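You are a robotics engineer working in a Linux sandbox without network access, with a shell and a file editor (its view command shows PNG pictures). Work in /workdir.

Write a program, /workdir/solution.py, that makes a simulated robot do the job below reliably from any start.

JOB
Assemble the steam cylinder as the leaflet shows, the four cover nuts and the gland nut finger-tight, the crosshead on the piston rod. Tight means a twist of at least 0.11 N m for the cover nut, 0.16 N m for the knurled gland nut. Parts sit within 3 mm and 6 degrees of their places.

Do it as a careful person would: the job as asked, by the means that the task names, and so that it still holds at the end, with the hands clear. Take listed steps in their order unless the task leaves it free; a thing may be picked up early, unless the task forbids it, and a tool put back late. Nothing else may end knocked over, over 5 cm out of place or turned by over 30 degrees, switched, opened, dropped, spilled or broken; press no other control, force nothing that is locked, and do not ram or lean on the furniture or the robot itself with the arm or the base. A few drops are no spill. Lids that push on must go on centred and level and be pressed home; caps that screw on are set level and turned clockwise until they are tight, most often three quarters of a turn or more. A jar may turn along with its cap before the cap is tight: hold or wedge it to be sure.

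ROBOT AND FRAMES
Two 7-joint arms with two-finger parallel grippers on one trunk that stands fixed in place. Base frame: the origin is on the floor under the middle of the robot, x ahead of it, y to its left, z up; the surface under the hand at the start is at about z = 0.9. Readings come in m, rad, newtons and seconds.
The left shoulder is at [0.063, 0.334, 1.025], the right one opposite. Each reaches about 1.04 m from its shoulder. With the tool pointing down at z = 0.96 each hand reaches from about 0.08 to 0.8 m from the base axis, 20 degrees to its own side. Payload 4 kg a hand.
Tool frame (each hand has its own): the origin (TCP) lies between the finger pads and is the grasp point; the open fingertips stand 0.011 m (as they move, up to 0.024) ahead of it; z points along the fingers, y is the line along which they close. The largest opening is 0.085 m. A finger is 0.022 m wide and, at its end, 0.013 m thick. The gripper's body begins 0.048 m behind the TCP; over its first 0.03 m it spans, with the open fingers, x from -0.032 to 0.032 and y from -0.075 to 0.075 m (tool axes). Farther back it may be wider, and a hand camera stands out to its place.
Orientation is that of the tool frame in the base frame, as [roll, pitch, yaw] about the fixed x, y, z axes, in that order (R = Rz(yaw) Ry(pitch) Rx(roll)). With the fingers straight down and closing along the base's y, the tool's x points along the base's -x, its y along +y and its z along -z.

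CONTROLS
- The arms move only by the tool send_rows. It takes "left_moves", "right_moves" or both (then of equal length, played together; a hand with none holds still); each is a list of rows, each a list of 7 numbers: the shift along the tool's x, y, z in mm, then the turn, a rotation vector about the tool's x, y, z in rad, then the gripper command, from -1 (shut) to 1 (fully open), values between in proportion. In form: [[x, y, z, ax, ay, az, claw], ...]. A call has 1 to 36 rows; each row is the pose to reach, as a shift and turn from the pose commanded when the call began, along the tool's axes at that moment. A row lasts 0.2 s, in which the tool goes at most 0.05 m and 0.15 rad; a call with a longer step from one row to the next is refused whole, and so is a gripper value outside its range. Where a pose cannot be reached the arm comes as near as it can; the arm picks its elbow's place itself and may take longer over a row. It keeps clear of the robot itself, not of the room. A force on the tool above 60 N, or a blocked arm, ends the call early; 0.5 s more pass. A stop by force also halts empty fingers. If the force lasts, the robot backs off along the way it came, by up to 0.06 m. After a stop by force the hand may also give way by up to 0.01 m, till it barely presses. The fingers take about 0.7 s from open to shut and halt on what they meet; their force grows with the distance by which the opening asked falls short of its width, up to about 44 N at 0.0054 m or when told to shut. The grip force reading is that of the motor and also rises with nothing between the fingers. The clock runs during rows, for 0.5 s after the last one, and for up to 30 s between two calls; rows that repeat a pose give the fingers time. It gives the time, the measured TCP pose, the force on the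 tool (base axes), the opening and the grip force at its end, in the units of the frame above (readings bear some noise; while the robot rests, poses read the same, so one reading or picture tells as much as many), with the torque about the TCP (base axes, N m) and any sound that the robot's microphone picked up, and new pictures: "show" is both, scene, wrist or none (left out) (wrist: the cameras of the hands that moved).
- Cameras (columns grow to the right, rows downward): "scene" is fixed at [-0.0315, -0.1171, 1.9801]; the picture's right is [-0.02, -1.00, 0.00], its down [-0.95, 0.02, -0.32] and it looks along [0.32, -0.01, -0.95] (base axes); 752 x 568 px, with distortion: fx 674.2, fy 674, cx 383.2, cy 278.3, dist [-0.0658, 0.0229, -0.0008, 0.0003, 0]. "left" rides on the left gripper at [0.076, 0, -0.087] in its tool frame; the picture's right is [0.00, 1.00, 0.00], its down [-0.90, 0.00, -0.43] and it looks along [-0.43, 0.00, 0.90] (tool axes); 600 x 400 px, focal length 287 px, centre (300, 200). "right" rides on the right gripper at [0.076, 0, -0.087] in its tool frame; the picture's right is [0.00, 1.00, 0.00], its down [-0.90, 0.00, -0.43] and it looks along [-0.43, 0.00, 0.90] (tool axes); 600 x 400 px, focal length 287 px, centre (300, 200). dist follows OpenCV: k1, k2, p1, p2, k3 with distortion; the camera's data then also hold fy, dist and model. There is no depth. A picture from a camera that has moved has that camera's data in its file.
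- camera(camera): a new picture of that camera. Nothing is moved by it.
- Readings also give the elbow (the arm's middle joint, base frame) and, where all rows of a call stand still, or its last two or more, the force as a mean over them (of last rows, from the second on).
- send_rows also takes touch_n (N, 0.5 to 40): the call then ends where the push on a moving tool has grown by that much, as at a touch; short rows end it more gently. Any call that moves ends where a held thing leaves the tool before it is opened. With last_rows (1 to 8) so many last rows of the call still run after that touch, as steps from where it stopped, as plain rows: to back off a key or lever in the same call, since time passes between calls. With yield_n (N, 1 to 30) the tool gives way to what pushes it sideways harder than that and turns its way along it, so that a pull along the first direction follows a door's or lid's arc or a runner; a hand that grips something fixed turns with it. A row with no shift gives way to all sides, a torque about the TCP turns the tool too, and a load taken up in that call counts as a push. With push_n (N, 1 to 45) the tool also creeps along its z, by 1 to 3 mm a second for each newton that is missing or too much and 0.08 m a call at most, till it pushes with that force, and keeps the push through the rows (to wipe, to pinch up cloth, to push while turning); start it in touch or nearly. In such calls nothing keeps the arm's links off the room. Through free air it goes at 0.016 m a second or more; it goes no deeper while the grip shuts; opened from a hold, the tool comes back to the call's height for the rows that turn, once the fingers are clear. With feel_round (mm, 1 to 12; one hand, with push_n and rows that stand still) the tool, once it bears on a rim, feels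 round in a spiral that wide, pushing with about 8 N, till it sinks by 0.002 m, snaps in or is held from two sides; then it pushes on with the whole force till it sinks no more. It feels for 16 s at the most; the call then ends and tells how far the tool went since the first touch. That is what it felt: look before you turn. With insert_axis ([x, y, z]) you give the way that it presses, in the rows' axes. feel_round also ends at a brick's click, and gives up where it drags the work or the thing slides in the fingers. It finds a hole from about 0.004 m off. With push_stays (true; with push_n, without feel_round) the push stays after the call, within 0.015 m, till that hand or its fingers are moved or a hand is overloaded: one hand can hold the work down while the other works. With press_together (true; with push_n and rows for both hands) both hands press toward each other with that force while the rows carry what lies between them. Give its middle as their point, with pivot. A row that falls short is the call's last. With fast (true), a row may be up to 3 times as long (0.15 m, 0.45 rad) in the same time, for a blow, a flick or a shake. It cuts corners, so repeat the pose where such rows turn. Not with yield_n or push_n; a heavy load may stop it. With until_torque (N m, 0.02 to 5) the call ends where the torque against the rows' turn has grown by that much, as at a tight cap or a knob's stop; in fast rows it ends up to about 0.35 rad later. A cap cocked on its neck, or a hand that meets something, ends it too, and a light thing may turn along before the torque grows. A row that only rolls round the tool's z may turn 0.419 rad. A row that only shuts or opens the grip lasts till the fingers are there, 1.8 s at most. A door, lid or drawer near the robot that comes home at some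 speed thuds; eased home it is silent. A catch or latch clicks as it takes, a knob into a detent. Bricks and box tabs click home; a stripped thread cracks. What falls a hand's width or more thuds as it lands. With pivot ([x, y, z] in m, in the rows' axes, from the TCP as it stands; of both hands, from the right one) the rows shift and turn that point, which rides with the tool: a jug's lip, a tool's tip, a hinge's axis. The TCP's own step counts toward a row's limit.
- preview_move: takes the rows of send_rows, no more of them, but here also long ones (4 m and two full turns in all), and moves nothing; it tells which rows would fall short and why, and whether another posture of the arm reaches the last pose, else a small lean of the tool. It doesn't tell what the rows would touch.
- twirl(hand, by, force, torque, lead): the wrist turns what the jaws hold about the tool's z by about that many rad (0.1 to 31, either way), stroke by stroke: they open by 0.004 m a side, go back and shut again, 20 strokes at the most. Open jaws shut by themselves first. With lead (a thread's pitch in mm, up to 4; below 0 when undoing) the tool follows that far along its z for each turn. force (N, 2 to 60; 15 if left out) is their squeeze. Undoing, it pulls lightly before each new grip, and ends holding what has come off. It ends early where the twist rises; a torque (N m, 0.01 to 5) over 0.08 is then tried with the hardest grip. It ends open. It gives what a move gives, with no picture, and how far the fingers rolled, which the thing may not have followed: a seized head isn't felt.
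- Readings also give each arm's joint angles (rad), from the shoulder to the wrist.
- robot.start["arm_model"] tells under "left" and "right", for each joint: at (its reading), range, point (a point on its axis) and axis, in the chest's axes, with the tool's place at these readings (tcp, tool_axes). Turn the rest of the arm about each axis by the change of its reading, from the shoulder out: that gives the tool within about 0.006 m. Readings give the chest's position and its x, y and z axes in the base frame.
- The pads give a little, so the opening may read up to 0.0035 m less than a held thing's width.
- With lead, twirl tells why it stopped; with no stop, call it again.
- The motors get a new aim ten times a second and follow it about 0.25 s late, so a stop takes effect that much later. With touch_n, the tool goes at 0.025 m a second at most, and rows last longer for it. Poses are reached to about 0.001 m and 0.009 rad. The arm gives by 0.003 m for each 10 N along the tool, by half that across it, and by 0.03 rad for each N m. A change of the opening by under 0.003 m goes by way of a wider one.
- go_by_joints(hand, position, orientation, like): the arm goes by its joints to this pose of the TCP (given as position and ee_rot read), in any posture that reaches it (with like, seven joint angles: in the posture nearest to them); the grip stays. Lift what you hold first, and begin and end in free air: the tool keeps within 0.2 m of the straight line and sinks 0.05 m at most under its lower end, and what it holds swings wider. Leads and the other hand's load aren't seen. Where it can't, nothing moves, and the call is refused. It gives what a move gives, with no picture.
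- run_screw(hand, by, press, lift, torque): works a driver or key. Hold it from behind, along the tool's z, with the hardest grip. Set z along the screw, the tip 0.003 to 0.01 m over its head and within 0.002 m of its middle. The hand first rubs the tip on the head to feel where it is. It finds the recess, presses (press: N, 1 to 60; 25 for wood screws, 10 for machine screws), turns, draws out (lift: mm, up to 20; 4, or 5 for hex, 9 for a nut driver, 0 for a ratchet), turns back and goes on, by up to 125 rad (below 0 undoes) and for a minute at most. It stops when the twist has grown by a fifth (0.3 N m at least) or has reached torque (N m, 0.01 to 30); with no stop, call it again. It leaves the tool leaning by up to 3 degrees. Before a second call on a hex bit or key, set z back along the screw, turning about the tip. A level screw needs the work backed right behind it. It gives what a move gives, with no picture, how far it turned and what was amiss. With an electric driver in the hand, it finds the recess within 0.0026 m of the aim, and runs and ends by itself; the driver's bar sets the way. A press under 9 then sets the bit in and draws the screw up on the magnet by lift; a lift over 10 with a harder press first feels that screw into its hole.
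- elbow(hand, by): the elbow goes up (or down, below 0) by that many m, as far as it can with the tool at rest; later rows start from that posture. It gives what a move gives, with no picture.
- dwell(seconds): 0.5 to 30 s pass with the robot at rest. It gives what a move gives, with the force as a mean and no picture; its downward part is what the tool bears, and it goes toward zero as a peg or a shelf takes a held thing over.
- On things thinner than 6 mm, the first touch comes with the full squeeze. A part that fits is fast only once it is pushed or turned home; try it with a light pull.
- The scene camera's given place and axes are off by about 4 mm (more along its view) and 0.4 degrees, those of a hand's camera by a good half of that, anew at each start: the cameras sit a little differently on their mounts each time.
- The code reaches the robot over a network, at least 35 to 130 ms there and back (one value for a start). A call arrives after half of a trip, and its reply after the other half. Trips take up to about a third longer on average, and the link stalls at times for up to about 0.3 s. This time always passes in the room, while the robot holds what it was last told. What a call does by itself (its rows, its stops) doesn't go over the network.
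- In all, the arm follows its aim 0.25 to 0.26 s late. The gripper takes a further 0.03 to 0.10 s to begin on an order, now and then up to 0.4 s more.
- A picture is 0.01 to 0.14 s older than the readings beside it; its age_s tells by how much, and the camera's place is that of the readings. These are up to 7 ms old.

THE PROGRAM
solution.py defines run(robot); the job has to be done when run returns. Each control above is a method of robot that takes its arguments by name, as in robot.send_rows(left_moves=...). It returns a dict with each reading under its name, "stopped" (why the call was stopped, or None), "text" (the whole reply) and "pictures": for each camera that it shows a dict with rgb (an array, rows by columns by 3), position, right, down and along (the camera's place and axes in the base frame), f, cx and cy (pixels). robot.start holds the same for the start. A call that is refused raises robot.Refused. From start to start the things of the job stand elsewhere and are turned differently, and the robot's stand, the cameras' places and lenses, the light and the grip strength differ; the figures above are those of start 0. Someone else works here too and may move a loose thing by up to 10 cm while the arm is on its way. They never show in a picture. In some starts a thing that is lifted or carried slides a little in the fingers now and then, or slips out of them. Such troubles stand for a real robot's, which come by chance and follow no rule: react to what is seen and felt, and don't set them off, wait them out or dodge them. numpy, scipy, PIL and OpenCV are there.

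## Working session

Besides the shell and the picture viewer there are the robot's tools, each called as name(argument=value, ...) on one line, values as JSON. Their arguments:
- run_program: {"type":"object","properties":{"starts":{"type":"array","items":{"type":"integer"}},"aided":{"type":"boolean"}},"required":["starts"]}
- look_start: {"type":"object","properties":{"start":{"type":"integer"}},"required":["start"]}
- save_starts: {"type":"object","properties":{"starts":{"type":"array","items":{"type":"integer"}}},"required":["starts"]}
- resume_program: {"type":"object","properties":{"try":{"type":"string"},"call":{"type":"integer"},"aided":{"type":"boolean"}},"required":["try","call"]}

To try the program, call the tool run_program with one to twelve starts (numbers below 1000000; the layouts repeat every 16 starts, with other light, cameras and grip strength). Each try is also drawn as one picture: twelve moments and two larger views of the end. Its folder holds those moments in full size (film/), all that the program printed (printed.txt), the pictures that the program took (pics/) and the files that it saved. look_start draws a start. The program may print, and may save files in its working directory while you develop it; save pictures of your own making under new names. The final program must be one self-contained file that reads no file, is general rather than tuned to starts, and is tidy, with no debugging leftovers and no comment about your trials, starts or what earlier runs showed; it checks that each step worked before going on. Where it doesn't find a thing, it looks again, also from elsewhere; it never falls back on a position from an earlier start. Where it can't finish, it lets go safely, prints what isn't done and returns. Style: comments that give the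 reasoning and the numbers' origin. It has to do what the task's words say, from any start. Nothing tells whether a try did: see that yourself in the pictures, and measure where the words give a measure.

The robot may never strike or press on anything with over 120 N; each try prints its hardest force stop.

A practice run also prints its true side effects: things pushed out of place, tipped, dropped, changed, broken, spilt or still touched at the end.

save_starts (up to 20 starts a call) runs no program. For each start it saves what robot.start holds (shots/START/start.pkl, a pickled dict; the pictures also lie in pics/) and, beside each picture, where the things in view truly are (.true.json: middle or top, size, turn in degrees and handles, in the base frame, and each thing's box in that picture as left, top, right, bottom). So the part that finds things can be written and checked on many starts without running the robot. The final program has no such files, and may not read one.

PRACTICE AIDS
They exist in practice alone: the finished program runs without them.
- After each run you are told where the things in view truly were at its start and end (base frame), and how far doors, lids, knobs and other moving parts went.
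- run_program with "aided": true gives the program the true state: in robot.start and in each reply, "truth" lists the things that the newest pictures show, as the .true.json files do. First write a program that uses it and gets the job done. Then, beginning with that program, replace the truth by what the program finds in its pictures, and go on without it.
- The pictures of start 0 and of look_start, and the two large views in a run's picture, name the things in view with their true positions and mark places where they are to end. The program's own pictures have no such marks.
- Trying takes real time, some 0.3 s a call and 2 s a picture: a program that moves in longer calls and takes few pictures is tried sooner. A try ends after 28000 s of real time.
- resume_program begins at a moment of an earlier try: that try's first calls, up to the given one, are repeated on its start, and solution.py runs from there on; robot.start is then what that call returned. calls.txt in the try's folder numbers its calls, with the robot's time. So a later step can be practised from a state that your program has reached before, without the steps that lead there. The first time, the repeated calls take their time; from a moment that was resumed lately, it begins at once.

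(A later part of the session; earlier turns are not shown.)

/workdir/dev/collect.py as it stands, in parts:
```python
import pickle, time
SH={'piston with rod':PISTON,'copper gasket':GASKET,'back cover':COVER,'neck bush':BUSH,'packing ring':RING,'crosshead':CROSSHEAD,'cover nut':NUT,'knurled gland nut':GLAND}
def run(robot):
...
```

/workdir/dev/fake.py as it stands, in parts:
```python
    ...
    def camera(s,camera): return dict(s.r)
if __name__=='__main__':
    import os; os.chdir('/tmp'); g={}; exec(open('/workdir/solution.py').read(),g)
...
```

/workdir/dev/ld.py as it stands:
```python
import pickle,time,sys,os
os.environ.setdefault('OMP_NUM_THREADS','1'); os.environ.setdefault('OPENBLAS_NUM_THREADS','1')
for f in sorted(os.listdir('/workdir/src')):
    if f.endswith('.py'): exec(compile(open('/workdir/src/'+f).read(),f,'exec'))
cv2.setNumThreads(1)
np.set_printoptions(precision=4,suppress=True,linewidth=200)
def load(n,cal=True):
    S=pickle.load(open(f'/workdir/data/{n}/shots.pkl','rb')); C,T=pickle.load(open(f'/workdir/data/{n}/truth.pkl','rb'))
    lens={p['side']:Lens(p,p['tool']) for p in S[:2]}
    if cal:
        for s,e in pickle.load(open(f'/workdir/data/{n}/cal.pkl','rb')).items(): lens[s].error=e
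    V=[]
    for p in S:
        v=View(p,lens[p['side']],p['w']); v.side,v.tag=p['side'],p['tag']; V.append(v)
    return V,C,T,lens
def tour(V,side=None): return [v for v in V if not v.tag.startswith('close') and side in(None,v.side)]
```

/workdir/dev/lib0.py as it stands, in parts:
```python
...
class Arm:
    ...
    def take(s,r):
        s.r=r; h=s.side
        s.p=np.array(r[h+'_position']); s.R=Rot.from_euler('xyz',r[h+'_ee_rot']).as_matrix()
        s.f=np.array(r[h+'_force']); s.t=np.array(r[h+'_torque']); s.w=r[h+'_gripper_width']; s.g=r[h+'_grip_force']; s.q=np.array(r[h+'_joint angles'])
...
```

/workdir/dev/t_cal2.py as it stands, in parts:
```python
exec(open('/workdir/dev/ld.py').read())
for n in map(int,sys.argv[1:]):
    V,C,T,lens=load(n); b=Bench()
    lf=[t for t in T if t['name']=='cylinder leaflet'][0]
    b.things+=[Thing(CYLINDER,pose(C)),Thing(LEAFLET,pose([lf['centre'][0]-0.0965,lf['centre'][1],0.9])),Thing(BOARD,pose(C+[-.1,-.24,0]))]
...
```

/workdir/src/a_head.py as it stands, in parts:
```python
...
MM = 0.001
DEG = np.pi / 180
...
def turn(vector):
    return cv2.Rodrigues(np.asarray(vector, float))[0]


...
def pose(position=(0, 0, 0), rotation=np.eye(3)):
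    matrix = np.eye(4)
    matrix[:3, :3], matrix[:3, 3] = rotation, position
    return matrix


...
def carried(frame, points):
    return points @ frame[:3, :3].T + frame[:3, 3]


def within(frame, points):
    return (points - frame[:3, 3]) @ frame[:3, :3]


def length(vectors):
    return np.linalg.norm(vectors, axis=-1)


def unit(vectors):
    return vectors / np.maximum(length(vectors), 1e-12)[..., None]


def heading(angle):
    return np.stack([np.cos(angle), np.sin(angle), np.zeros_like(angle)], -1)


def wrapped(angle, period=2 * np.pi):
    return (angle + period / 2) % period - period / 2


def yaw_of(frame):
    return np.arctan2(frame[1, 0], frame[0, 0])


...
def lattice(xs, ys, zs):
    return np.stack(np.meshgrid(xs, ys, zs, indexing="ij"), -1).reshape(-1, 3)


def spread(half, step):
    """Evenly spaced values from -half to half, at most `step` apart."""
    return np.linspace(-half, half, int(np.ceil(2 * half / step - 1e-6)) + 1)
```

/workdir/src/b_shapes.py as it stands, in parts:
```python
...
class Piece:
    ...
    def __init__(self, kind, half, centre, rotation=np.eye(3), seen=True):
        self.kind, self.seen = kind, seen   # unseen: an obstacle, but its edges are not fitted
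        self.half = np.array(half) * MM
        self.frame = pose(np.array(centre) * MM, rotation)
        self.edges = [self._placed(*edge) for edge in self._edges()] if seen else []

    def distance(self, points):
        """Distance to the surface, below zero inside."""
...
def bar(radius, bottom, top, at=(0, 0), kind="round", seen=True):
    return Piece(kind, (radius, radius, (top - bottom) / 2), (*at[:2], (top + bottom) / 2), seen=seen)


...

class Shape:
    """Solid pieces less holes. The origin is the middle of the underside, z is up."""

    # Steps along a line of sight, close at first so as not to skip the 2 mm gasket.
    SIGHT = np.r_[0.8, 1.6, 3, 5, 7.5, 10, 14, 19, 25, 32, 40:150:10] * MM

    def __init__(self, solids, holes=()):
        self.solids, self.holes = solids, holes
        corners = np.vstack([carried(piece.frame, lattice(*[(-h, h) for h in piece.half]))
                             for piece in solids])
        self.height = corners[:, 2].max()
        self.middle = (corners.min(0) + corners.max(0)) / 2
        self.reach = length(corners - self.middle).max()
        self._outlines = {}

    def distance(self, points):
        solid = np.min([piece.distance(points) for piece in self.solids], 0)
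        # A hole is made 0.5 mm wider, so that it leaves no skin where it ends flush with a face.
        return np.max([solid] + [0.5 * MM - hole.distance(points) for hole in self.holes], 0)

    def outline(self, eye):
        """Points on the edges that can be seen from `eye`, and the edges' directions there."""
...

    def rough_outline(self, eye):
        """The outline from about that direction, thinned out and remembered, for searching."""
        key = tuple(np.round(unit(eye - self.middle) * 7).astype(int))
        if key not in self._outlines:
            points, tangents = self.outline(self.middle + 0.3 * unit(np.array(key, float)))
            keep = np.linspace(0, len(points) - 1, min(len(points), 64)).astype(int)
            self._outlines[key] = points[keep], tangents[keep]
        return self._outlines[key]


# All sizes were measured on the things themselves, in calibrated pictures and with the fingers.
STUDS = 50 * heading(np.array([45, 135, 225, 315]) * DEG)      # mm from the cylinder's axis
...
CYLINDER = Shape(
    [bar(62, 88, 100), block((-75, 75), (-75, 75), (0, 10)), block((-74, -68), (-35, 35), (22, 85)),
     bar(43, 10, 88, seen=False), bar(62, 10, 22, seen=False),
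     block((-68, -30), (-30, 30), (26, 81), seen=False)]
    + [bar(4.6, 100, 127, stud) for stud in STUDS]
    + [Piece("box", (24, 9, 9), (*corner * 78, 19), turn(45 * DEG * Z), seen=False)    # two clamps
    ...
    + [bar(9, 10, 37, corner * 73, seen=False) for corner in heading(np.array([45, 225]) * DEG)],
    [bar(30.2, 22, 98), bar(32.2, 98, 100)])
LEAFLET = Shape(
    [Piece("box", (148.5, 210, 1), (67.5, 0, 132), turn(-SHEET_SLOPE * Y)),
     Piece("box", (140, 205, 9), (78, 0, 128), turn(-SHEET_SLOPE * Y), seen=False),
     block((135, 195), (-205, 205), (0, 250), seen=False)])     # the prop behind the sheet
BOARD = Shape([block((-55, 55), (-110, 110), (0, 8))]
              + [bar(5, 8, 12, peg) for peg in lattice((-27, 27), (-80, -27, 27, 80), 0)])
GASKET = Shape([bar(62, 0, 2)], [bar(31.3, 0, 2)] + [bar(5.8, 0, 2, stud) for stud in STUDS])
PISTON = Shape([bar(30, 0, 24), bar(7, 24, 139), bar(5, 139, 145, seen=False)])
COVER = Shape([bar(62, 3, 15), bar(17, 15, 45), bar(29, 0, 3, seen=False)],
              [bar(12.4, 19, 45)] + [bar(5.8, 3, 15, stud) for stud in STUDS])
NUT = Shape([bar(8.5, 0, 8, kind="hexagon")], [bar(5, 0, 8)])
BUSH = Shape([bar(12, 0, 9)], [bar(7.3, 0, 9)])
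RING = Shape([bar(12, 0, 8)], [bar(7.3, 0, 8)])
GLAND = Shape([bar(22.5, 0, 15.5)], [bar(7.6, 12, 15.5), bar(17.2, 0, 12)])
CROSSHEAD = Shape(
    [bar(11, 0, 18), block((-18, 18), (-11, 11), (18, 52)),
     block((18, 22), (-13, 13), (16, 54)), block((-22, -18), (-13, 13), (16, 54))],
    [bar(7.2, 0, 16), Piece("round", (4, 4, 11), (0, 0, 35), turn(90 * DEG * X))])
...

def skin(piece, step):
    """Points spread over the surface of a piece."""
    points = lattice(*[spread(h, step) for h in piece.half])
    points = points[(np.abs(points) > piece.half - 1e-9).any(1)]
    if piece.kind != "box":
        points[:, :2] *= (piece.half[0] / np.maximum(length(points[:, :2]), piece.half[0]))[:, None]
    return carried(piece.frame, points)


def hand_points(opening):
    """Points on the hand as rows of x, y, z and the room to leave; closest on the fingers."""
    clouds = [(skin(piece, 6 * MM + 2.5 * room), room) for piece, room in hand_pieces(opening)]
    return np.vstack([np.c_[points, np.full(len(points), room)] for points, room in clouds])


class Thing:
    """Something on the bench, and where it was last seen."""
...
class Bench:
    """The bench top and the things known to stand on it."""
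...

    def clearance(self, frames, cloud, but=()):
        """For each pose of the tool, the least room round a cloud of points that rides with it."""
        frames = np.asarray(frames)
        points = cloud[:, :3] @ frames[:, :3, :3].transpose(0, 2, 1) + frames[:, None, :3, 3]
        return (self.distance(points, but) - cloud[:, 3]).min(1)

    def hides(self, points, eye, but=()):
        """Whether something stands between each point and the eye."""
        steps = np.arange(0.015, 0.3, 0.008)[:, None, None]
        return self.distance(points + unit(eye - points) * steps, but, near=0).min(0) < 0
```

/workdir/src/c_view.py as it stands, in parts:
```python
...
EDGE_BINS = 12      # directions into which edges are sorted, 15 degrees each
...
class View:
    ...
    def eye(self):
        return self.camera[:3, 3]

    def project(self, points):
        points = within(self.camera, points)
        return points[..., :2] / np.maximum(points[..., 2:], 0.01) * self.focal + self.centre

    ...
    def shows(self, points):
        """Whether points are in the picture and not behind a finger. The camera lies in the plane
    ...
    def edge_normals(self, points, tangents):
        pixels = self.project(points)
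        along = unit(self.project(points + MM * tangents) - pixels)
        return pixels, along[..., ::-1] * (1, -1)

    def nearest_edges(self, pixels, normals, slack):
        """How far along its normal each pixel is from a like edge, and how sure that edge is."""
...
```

```bash
cd /workdir && python3 - <<'E'
p='/workdir/src/b_shapes.py'; s=open(p).read()
old=s[s.index('    def rough_outline(self, eye):'):s.index('# All sizes were measured')]
new='''    def rough_outline(self, direction):
        """Forty points of the outline from about that direction, remembered, for searching."""
        key = tuple(np.round(direction * 5).astype(int))
        if key not in self._outlines:
            points, tangents = self.outline(self.middle + 0.3 * unit(np.array(key, float)))
            keep = np.linspace(0, len(points) - 1, 40).astype(int)
            self._outlines[key] = np.stack([points[keep] - self.middle, tangents[keep]])
        return self._outlines[key]

    def depth(self, rotations):
        """How far the middle is above the lowest point, for each way of being turned."""
        return -((self.skin - self.middle) @ np.asarray(rotations)[..., 2, :].T).min(0)


'''
s=s.replace(old,new)
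s=s.replace('''    def __init__(self, solids, holes=()):
        self.solids, self.holes = solids, holes
''','''    def __init__(self, solids, holes=(), decks=0):
        self.solids, self.holes = solids, holes
        self.decks = solids[:decks]         # the first so many pieces are flat enough to lie on
        self.skin = np.vstack([skin(piece, max(4 * MM, piece.half.max() / 5)) for piece in solids])
''')
sk=s[s.index('def skin(piece, step):'):s.index('def hand_points')]
s=s.replace(sk,'').replace('class Shape:',sk+'class Shape:')
s=s.replace("[bar(30.2, 22, 98), bar(32.2, 98, 100)])","[bar(30.2, 22, 98), bar(32.2, 98, 100)], decks=2)")
s=s.replace("(-80, -27, 27, 80), 0)])","(-80, -27, 27, 80), 0)], decks=1)")
s=s.replace("+ [bar(5.8, 3, 15, stud) for stud in STUDS])","+ [bar(5.8, 3, 15, stud) for stud in STUDS], decks=1)")
s=s.replace('''    def clearance(self, frames''','''    def ground(self, places, but=()):
        """The places, each put on the bench or on the highest flat face above it."""
        places = places * (1, 1, 0) + self.height * Z
        for thing in self.things:
            for deck in thing.shape.decks if thing not in but else ():
                middle = carried(thing.frame, deck.frame[:3, 3])
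                over = deck.distance(within(thing.frame, places * (1, 1, 0) + middle * Z)) < 0
                places[over, 2] = np.maximum(places[over, 2], middle[2] + deck.half[2])
        return places

    def clearance(self, frames''')
open(p,'w').write(s)
E
cat > src/c_wfit.py <<'E'
# ----------------------------------------------------------------------- fitting to pictures

def attitudes(yaws, tilts=(0,), bearings=1):
    """Rotations: turned by each yaw, then tipped by each tilt toward so many sides (degrees)."""
    return np.array([turn(heading(bearing) * tilt * DEG) @ turn((bearing + yaw * DEG) * Z)
                     for tilt in tilts for yaw in yaws
                     for bearing in np.arange(bearings) * 2 * np.pi / bearings])


def rough_scores(shape, rotations, places, views, bench, slack):
    """How well the shape, resting on each place in each attitude, fits the edges in the views.
    The places lie close together, so that one outline serves for them all."""
    lift = shape.depth(rotations)[:, None] * Z
    total, weight = np.zeros((2, len(rotations), len(places)), np.float32)
    for view in views:
        tops = places + lift.mean(0) + shape.height / 4 * Z
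        shown = np.flatnonzero(view.shows(tops))
        shown = shown[~bench.hides(tops[shown], view.eye)] if len(shown) else shown
        if not len(shown):
            continue
        middle, camera = places[shown].mean(0) + lift, view.camera
        sights = np.einsum("ai,aij->aj", unit(view.eye - middle), rotations)
        outlines = np.array([shape.rough_outline(sight) for sight in sights])
        points, tangents = np.einsum("aij,akmj->kami", rotations, outlines)
        normals = view.edge_normals(points + middle[:, None], tangents)[1]
        bins = np.round(np.arctan2(normals[..., 1], normals[..., 0]) / np.pi * EDGE_BINS) % EDGE_BINS
        offsets = ((points + lift[:, None]) @ camera[:3, :3]).astype(np.float32)[:, None]
        anchors = within(camera, places[shown]).astype(np.float32)[:, None]
        x, y, z = (offsets[..., axis] + anchors[..., axis] for axis in range(3))
        scale = np.float32(view.focal) / z
        rows, columns = view.free.shape
        pixels = (np.clip(y * scale + np.float32(rows / 2), 0, rows - 1).astype(np.int32) * columns
                  + np.clip(x * scale + np.float32(columns / 2), 0, columns - 1).astype(np.int32))
        evidence = view.evidence(int(np.clip(np.ceil(slack * scale.mean()), 1, 6)))
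        sharpness = (scale[..., 0] * MM) ** 2       # a view counts by its pixels per square mm
        total[:, shown] += sharpness / 255 * evidence.take(
            pixels + bins.astype(np.int32)[:, None] * rows * columns).mean(-1, np.float32)
        weight[:, shown] += sharpness * view.free.take(pixels).mean(-1, np.float32)
    return total / (weight + 0.15)


def search(shape, rotations, places, views, bench, step, count):
    """The best few poses of the shape on places that lie `step` apart, refined; the best first."""
    scores = np.zeros((len(rotations), len(places)))
    tiles = np.unique(np.floor(places[:, :2] / 0.09), axis=0, return_inverse=True)[1].ravel()
    for tile in np.unique(tiles):
        scores[:, tiles == tile] = rough_scores(shape, rotations, places[tiles == tile], views, bench,
                                                0.6 * step)
    things, best = [], scores.max(0, initial=0)
    while len(things) < count and best.max(initial=0) > 0.05:
        place, rotation = places[best.argmax()], rotations[scores[:, best.argmax()].argmax()]
        rough = best.max()
        best[length(places - place) < max(shape.reach / 2, 2 * step)] = 0
        thing = Thing(shape, pose(place + shape.depth(rotation) * Z - rotation @ shape.middle, rotation))
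        things.append(refine(thing, views, bench, RESTING if rotation[2, 2] > 0.999 else LEANING, step))
        thing.rough = rough
    return sorted(things, key=lambda thing: -thing.score)


# How far a thing may be from where it is expected: x, y, z (m) and the turns about them (rad).
RESTING = np.array([5 * MM, 5 * MM, 0.1 * MM, 0.001, 0.001, 0.3])
LEANING = np.array([5 * MM, 5 * MM, 3 * MM, 0.3, 0.3, 0.3])


def seen_edges(thing, view, bench):
    points, tangents = thing.shape.outline(within(thing.frame, view.eye))
    shown = view.shows(carried(thing.frame, points))
    if shown.any():
        shown[shown] = ~bench.hides(carried(thing.frame, points[shown]), view.eye, but=[thing])
    return points[shown], tangents[shown], shown.mean()


def refine(thing, views, bench, leeway, slack=2 * MM, axes=np.eye(3)):
    """Move a thing until its edges lie on those in the views, and score the fit from 0 to 1."""
    views = [view for view in views if view.shows(thing.middle + thing.shape.reach * np.eye(3)).any()]
    moved = np.zeros(6)
    for stage in (slack, (slack + MM) / 3, 0.0):
        edges = [(view, *seen_edges(thing, view, bench)) for view in views]
        edges = [edge for edge in edges if edge[3] > 0.25]
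        for _ in range(2):
            normal, right, total, weight = np.diag(leeway ** -2.0), -moved / leeway ** 2, 0.0, 0.15
            for view, points, tangents, share in edges:
                points = carried(thing.frame, points)
                pixels, normals = view.edge_normals(points, tangents @ thing.frame[:3, :3].T)
                scale = view.focal / within(view.camera, thing.middle)[2]
                offsets, sure = view.nearest_edges(pixels, normals, max(1, int(np.ceil(stage * scale))))
                pull = np.stack([((view.project(points + MM * axis) - pixels) * normals).sum(1) / MM
                                 for axis in np.eye(3)], 1)
                slopes = np.c_[pull @ axes, np.cross(points - thing.middle, pull) @ axes]
                normal += slopes.T * sure @ slopes
                right += slopes.T * sure @ offsets
                total += (scale * MM) ** 2 * share * sure.mean()
                weight += (scale * MM) ** 2 * share
            change = np.linalg.solve(normal, right)
            moved += change
            rotation = turn(axes @ change[3:]) @ thing.frame[:3, :3]
            thing.frame = pose(thing.middle + axes @ change[:3] - rotation @ thing.shape.middle, rotation)
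    thing.score = total / weight
    return thing
E
cat >> dev/ld.py <<'E'
SH={'piston with rod':PISTON,'copper gasket':GASKET,'back cover':COVER,'neck bush':BUSH,'packing ring':RING,'crosshead':CROSSHEAD,'cover nut':NUT,'knurled gland nut':GLAND}
def draw(view,things,bench,centre=None,half=40,sc=4):
    im=view.rgb[:,:,::-1].copy()
    if centre is not None:
        c=view.project(centre).round(); im=cv2.getRectSubPix(im,(2*half+1,2*half+1),tuple(map(float,c))); o=c-half
    else: o=np.zeros(2)
    im=cv2.resize(im,None,fx=sc,fy=sc,interpolation=cv2.INTER_CUBIC)
    for t in things:
        pts=t.shape.outline(within(t.frame,view.eye))[0]; pts=carried(t.frame,pts); pts=pts[view.shows(pts)]
        for u in (view.project(pts)-o+0.5)*sc-0.5: cv2.circle(im,tuple((u*16).astype(int)),14,(0,255,0),-1,cv2.LINE_AA,4)
    return im
def sheet(ims,cols,out='v/m.png'):
    ims=list(ims)
    while len(ims)%cols: ims.append(ims[0]*0)
    cv2.imwrite(out,np.vstack([np.hstack(ims[i:i+cols]) for i in range(0,len(ims),cols)]))
def label(im,t): cv2.putText(im,t,(2,12),0,0.45,(0,0,255),1); return im
E
cat > dev/t_big.py <<'E'
exec(open('/workdir/dev/ld.py').read())
for n in map(int,sys.argv[1:]):
    V,C,T,lens=load(n); b=Bench(); W=tour(V)
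    def area(c,hx,hy,step): return b.ground(np.array(c)+lattice(spread(hx,step),spread(hy,step),0))
    def rep(name,r,true,t):
        print(n,f'{name:9}',((r[0].frame[:3,3]-true)*1000).round(1),round(yaw_of(r[0].frame)/DEG,1),[(round(float(x.score),2),round(float(x.rough),2),int(length(x.frame[:2,3]-true[:2])*1000)) for x in r],round(time.time()-t,1))
    t=time.time(); r=search(CYLINDER,attitudes([0]),area([.45,.1,0],.2,.3,.008),W,b,.008,3); rep('cyl',r,C,t); b.things.append(r[0]); c=r[0].frame[:3,3]
    lf=[t for t in T if t['name']=='cylinder leaflet'][0]
    t=time.time(); r=search(LEAFLET,attitudes([0]),area(c+[.1,-.36,0],.1,.12,.008)*(1,1,0)+.9*Z,W,b,.008,3); rep('leaflet',r,np.array([lf['centre'][0]-0.0965,lf['centre'][1],0.9]),t); b.things.append(r[0])
    t=time.time(); r=search(BOARD,attitudes([0]),area(c+[-.1,-.24,0],.1,.12,.006),W,b,.006,3); rep('board',r,C+[-.1,-.24,0],t); b.things.append(r[0])
    for name,sh,dz in(('back cover',COVER,0),('copper gasket',GASKET,.014),('piston with rod',PISTON,0)):
        tr=[t for t in T if t['name']==name][0]; t=time.time()
        P=area(c+[.03,.15,0],.25,.33,.006); P=P[(P[:,2]<.905)&(b.distance(P+.03*Z)>.029)]+dz*Z
        r=search(sh,attitudes([0,22,45,67] if sh is not PISTON else [0]),P,W,b,.006,3); rep(name[:9],r,np.r_[tr['centre'][:2],.9+dz],t); b.things.append(r[0]); print('   true yaw',wrapped(tr['yaw'],90),wrapped(yaw_of(r[0].frame)/DEG,90).round(1))
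    pickle.dump([(t.frame) for t in b.things],open(f'data/{n}/big.pkl','wb'))
    if len(sys.argv)==2: sheet([draw(v,b.things,b,sc=1.5) for v in [W[4],W[5],W[7],W[12]]],2)
E
python3 dev/t_big.py 2
```

```text
2 cyl       [-0.8  0.2 -0.3] -0.0 [(0.69, 0.56, 0), (0.12, 0.26, 220), (0.08, 0.25, 265)] 5.9
2 leaflet   [  84.4 -106.9    1. ] -1.0 [(0.36, 0.36, 136), (0.17, 0.61, 112), (0.13, 0.48, 55)] 0.4
2 board     [-0.6 -0.3  0.1] 0.1 [(0.31, 0.34, 0), (0.24, 0.23, 109), (0.23, 0.22, 109)] 2.8
2 back cove [-1.  -0.1 -0.2] -6.0 [(0.66, 0.4, 1), (0.46, 0.35, 280), (0.11, 0.28, 213)] 3.0
   true yaw -6.0 -6.0
2 copper ga [-0.6  0.3 -0.3] 0.1 [(0.81, 0.63, 0), (0.19, 0.26, 239), (0.07, 0.3, 260)] 2.2
   true yaw 0.0 0.1
2 piston wi [-1.   0.3  0. ] 9.8 [(0.69, 0.48, 1), (0.22, 0.21, 154), (0.2, 0.2, 319)] 1.5
   true yaw 29.0 9.8
```

View /workdir/v/m.png

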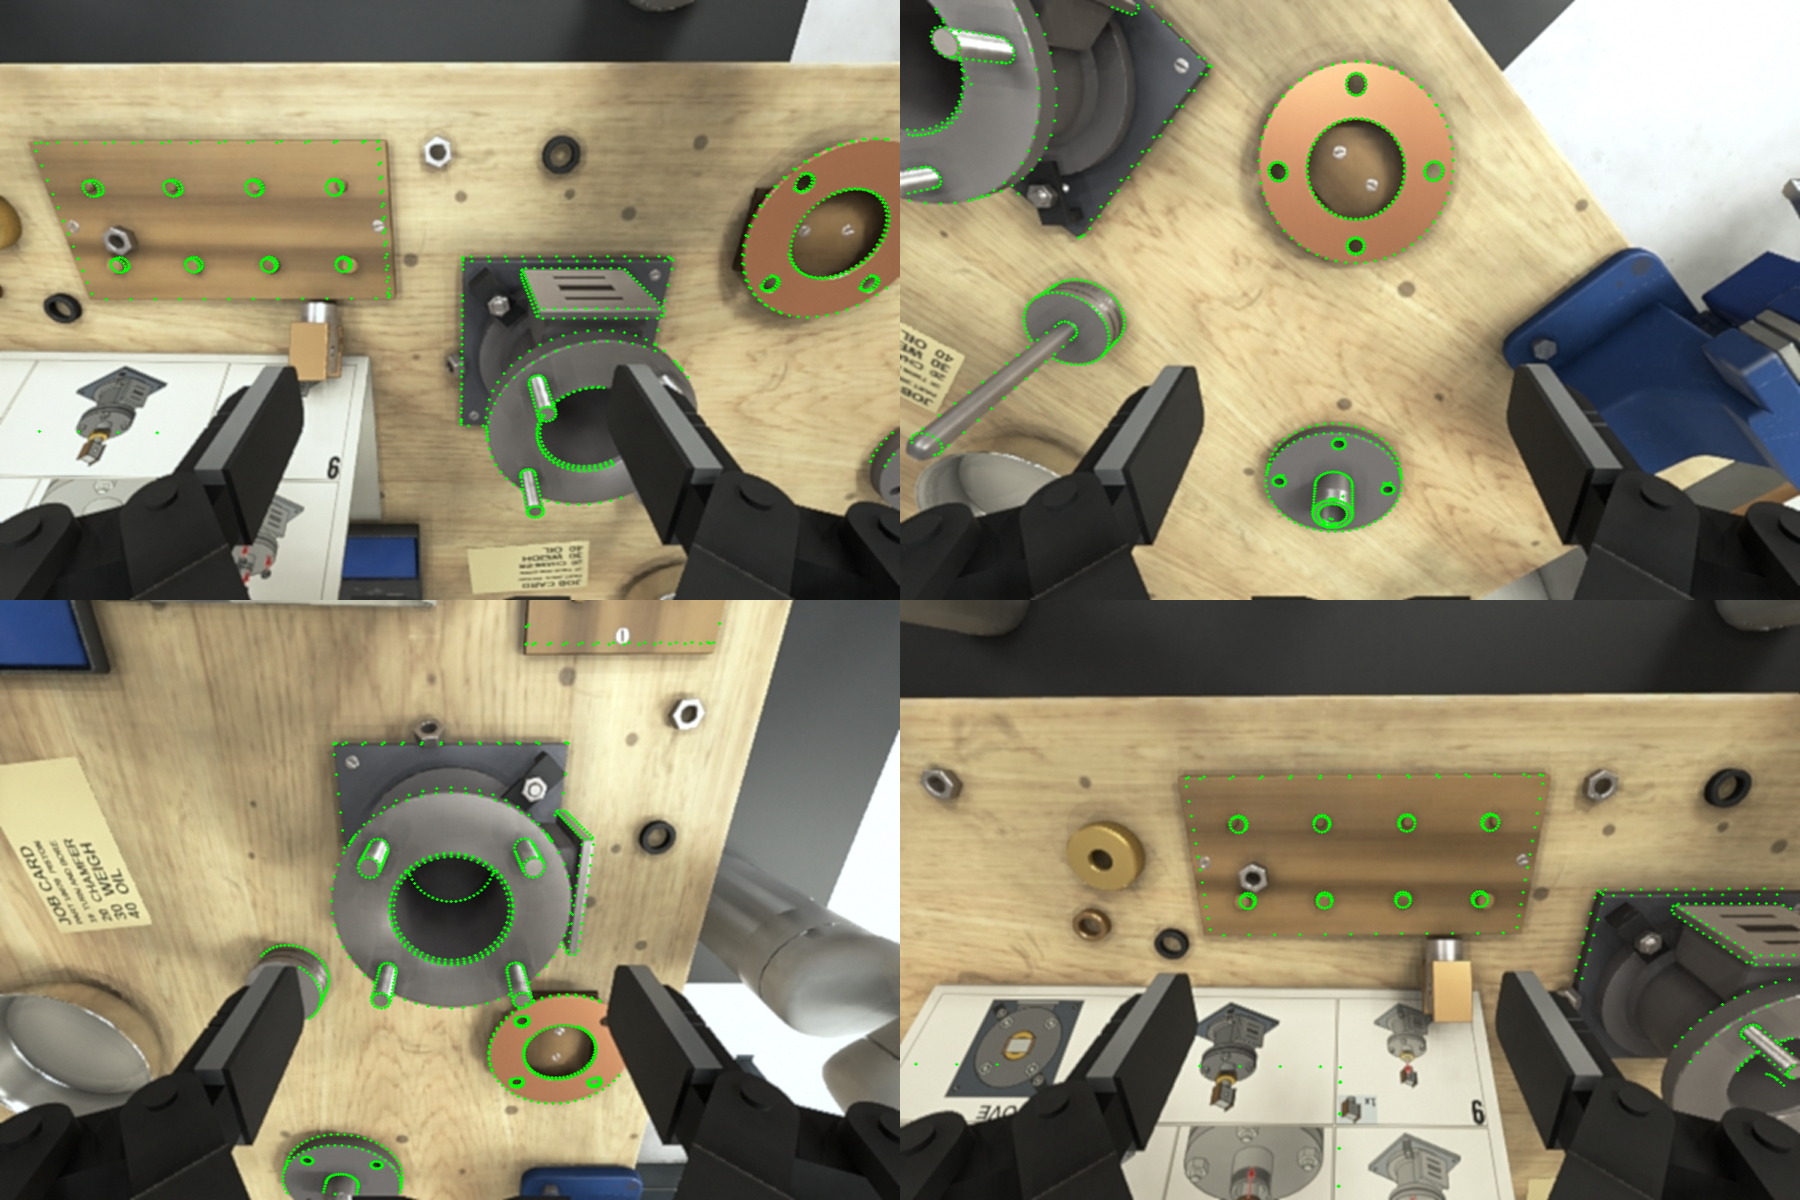

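```bash
cd /workdir && cat > dev/t_or.py <<'E'
exec(open('/workdir/dev/ld.py').read())
def plane(v,o,ex,ey,xs,ys,sc):
    a=np.arange(xs[0],xs[1],1/sc); b=np.arange(ys[0],ys[1],1/sc)
    G=o+MM*(a[None,:,None]*ex+b[::-1,None,None]*ey)
    im=cv2.remap(v.rgb[:,:,::-1].copy(),v.project(G).astype(np.float32),None,cv2.INTER_CUBIC)
    st=50 if xs[1]-xs[0]>150 else 10
    for t in range(int(np.ceil(xs[0]/st)*st),xs[1],st): x=int((t-xs[0])*sc); im[::3,x]=(0,255,0); cv2.putText(im,str(t),(x+1,10),0,0.35,(0,0,255),1)
    for t in range(int(np.ceil(ys[0]/st)*st),ys[1],st): y=len(b)-1-int((t-ys[0])*sc); im[y,::3]=(0,255,0); cv2.putText(im,str(t),(1,y-1),0,0.35,(0,0,255),1)
    return im
if __name__=='__main__':
  ims=[]
  for n,i in((1,9),(1,8),(3,9),(15,9),(1,10),(3,8)):
    V,C,T,lens=load(n)
    ims.append(label(plane(V[i],C+[0,-.15,0],X,Z,(-50,300),(-30,290),1.5),f'    {n}/{i}'))
  sheet(ims,3)
  ims=[]
  V,C,T,lens=load(3)
  for i in(5,6,8):
    for z in(0,.012,.1):
      ims.append(label(plane(V[i],C+[0,0,z],X,Y,(-350,50),(100,560),1.2),f'    {i} {z}'))
  sheet(ims,3,'v/n.png')
E
python3 dev/t_or.py
```

```text
(no output)
```

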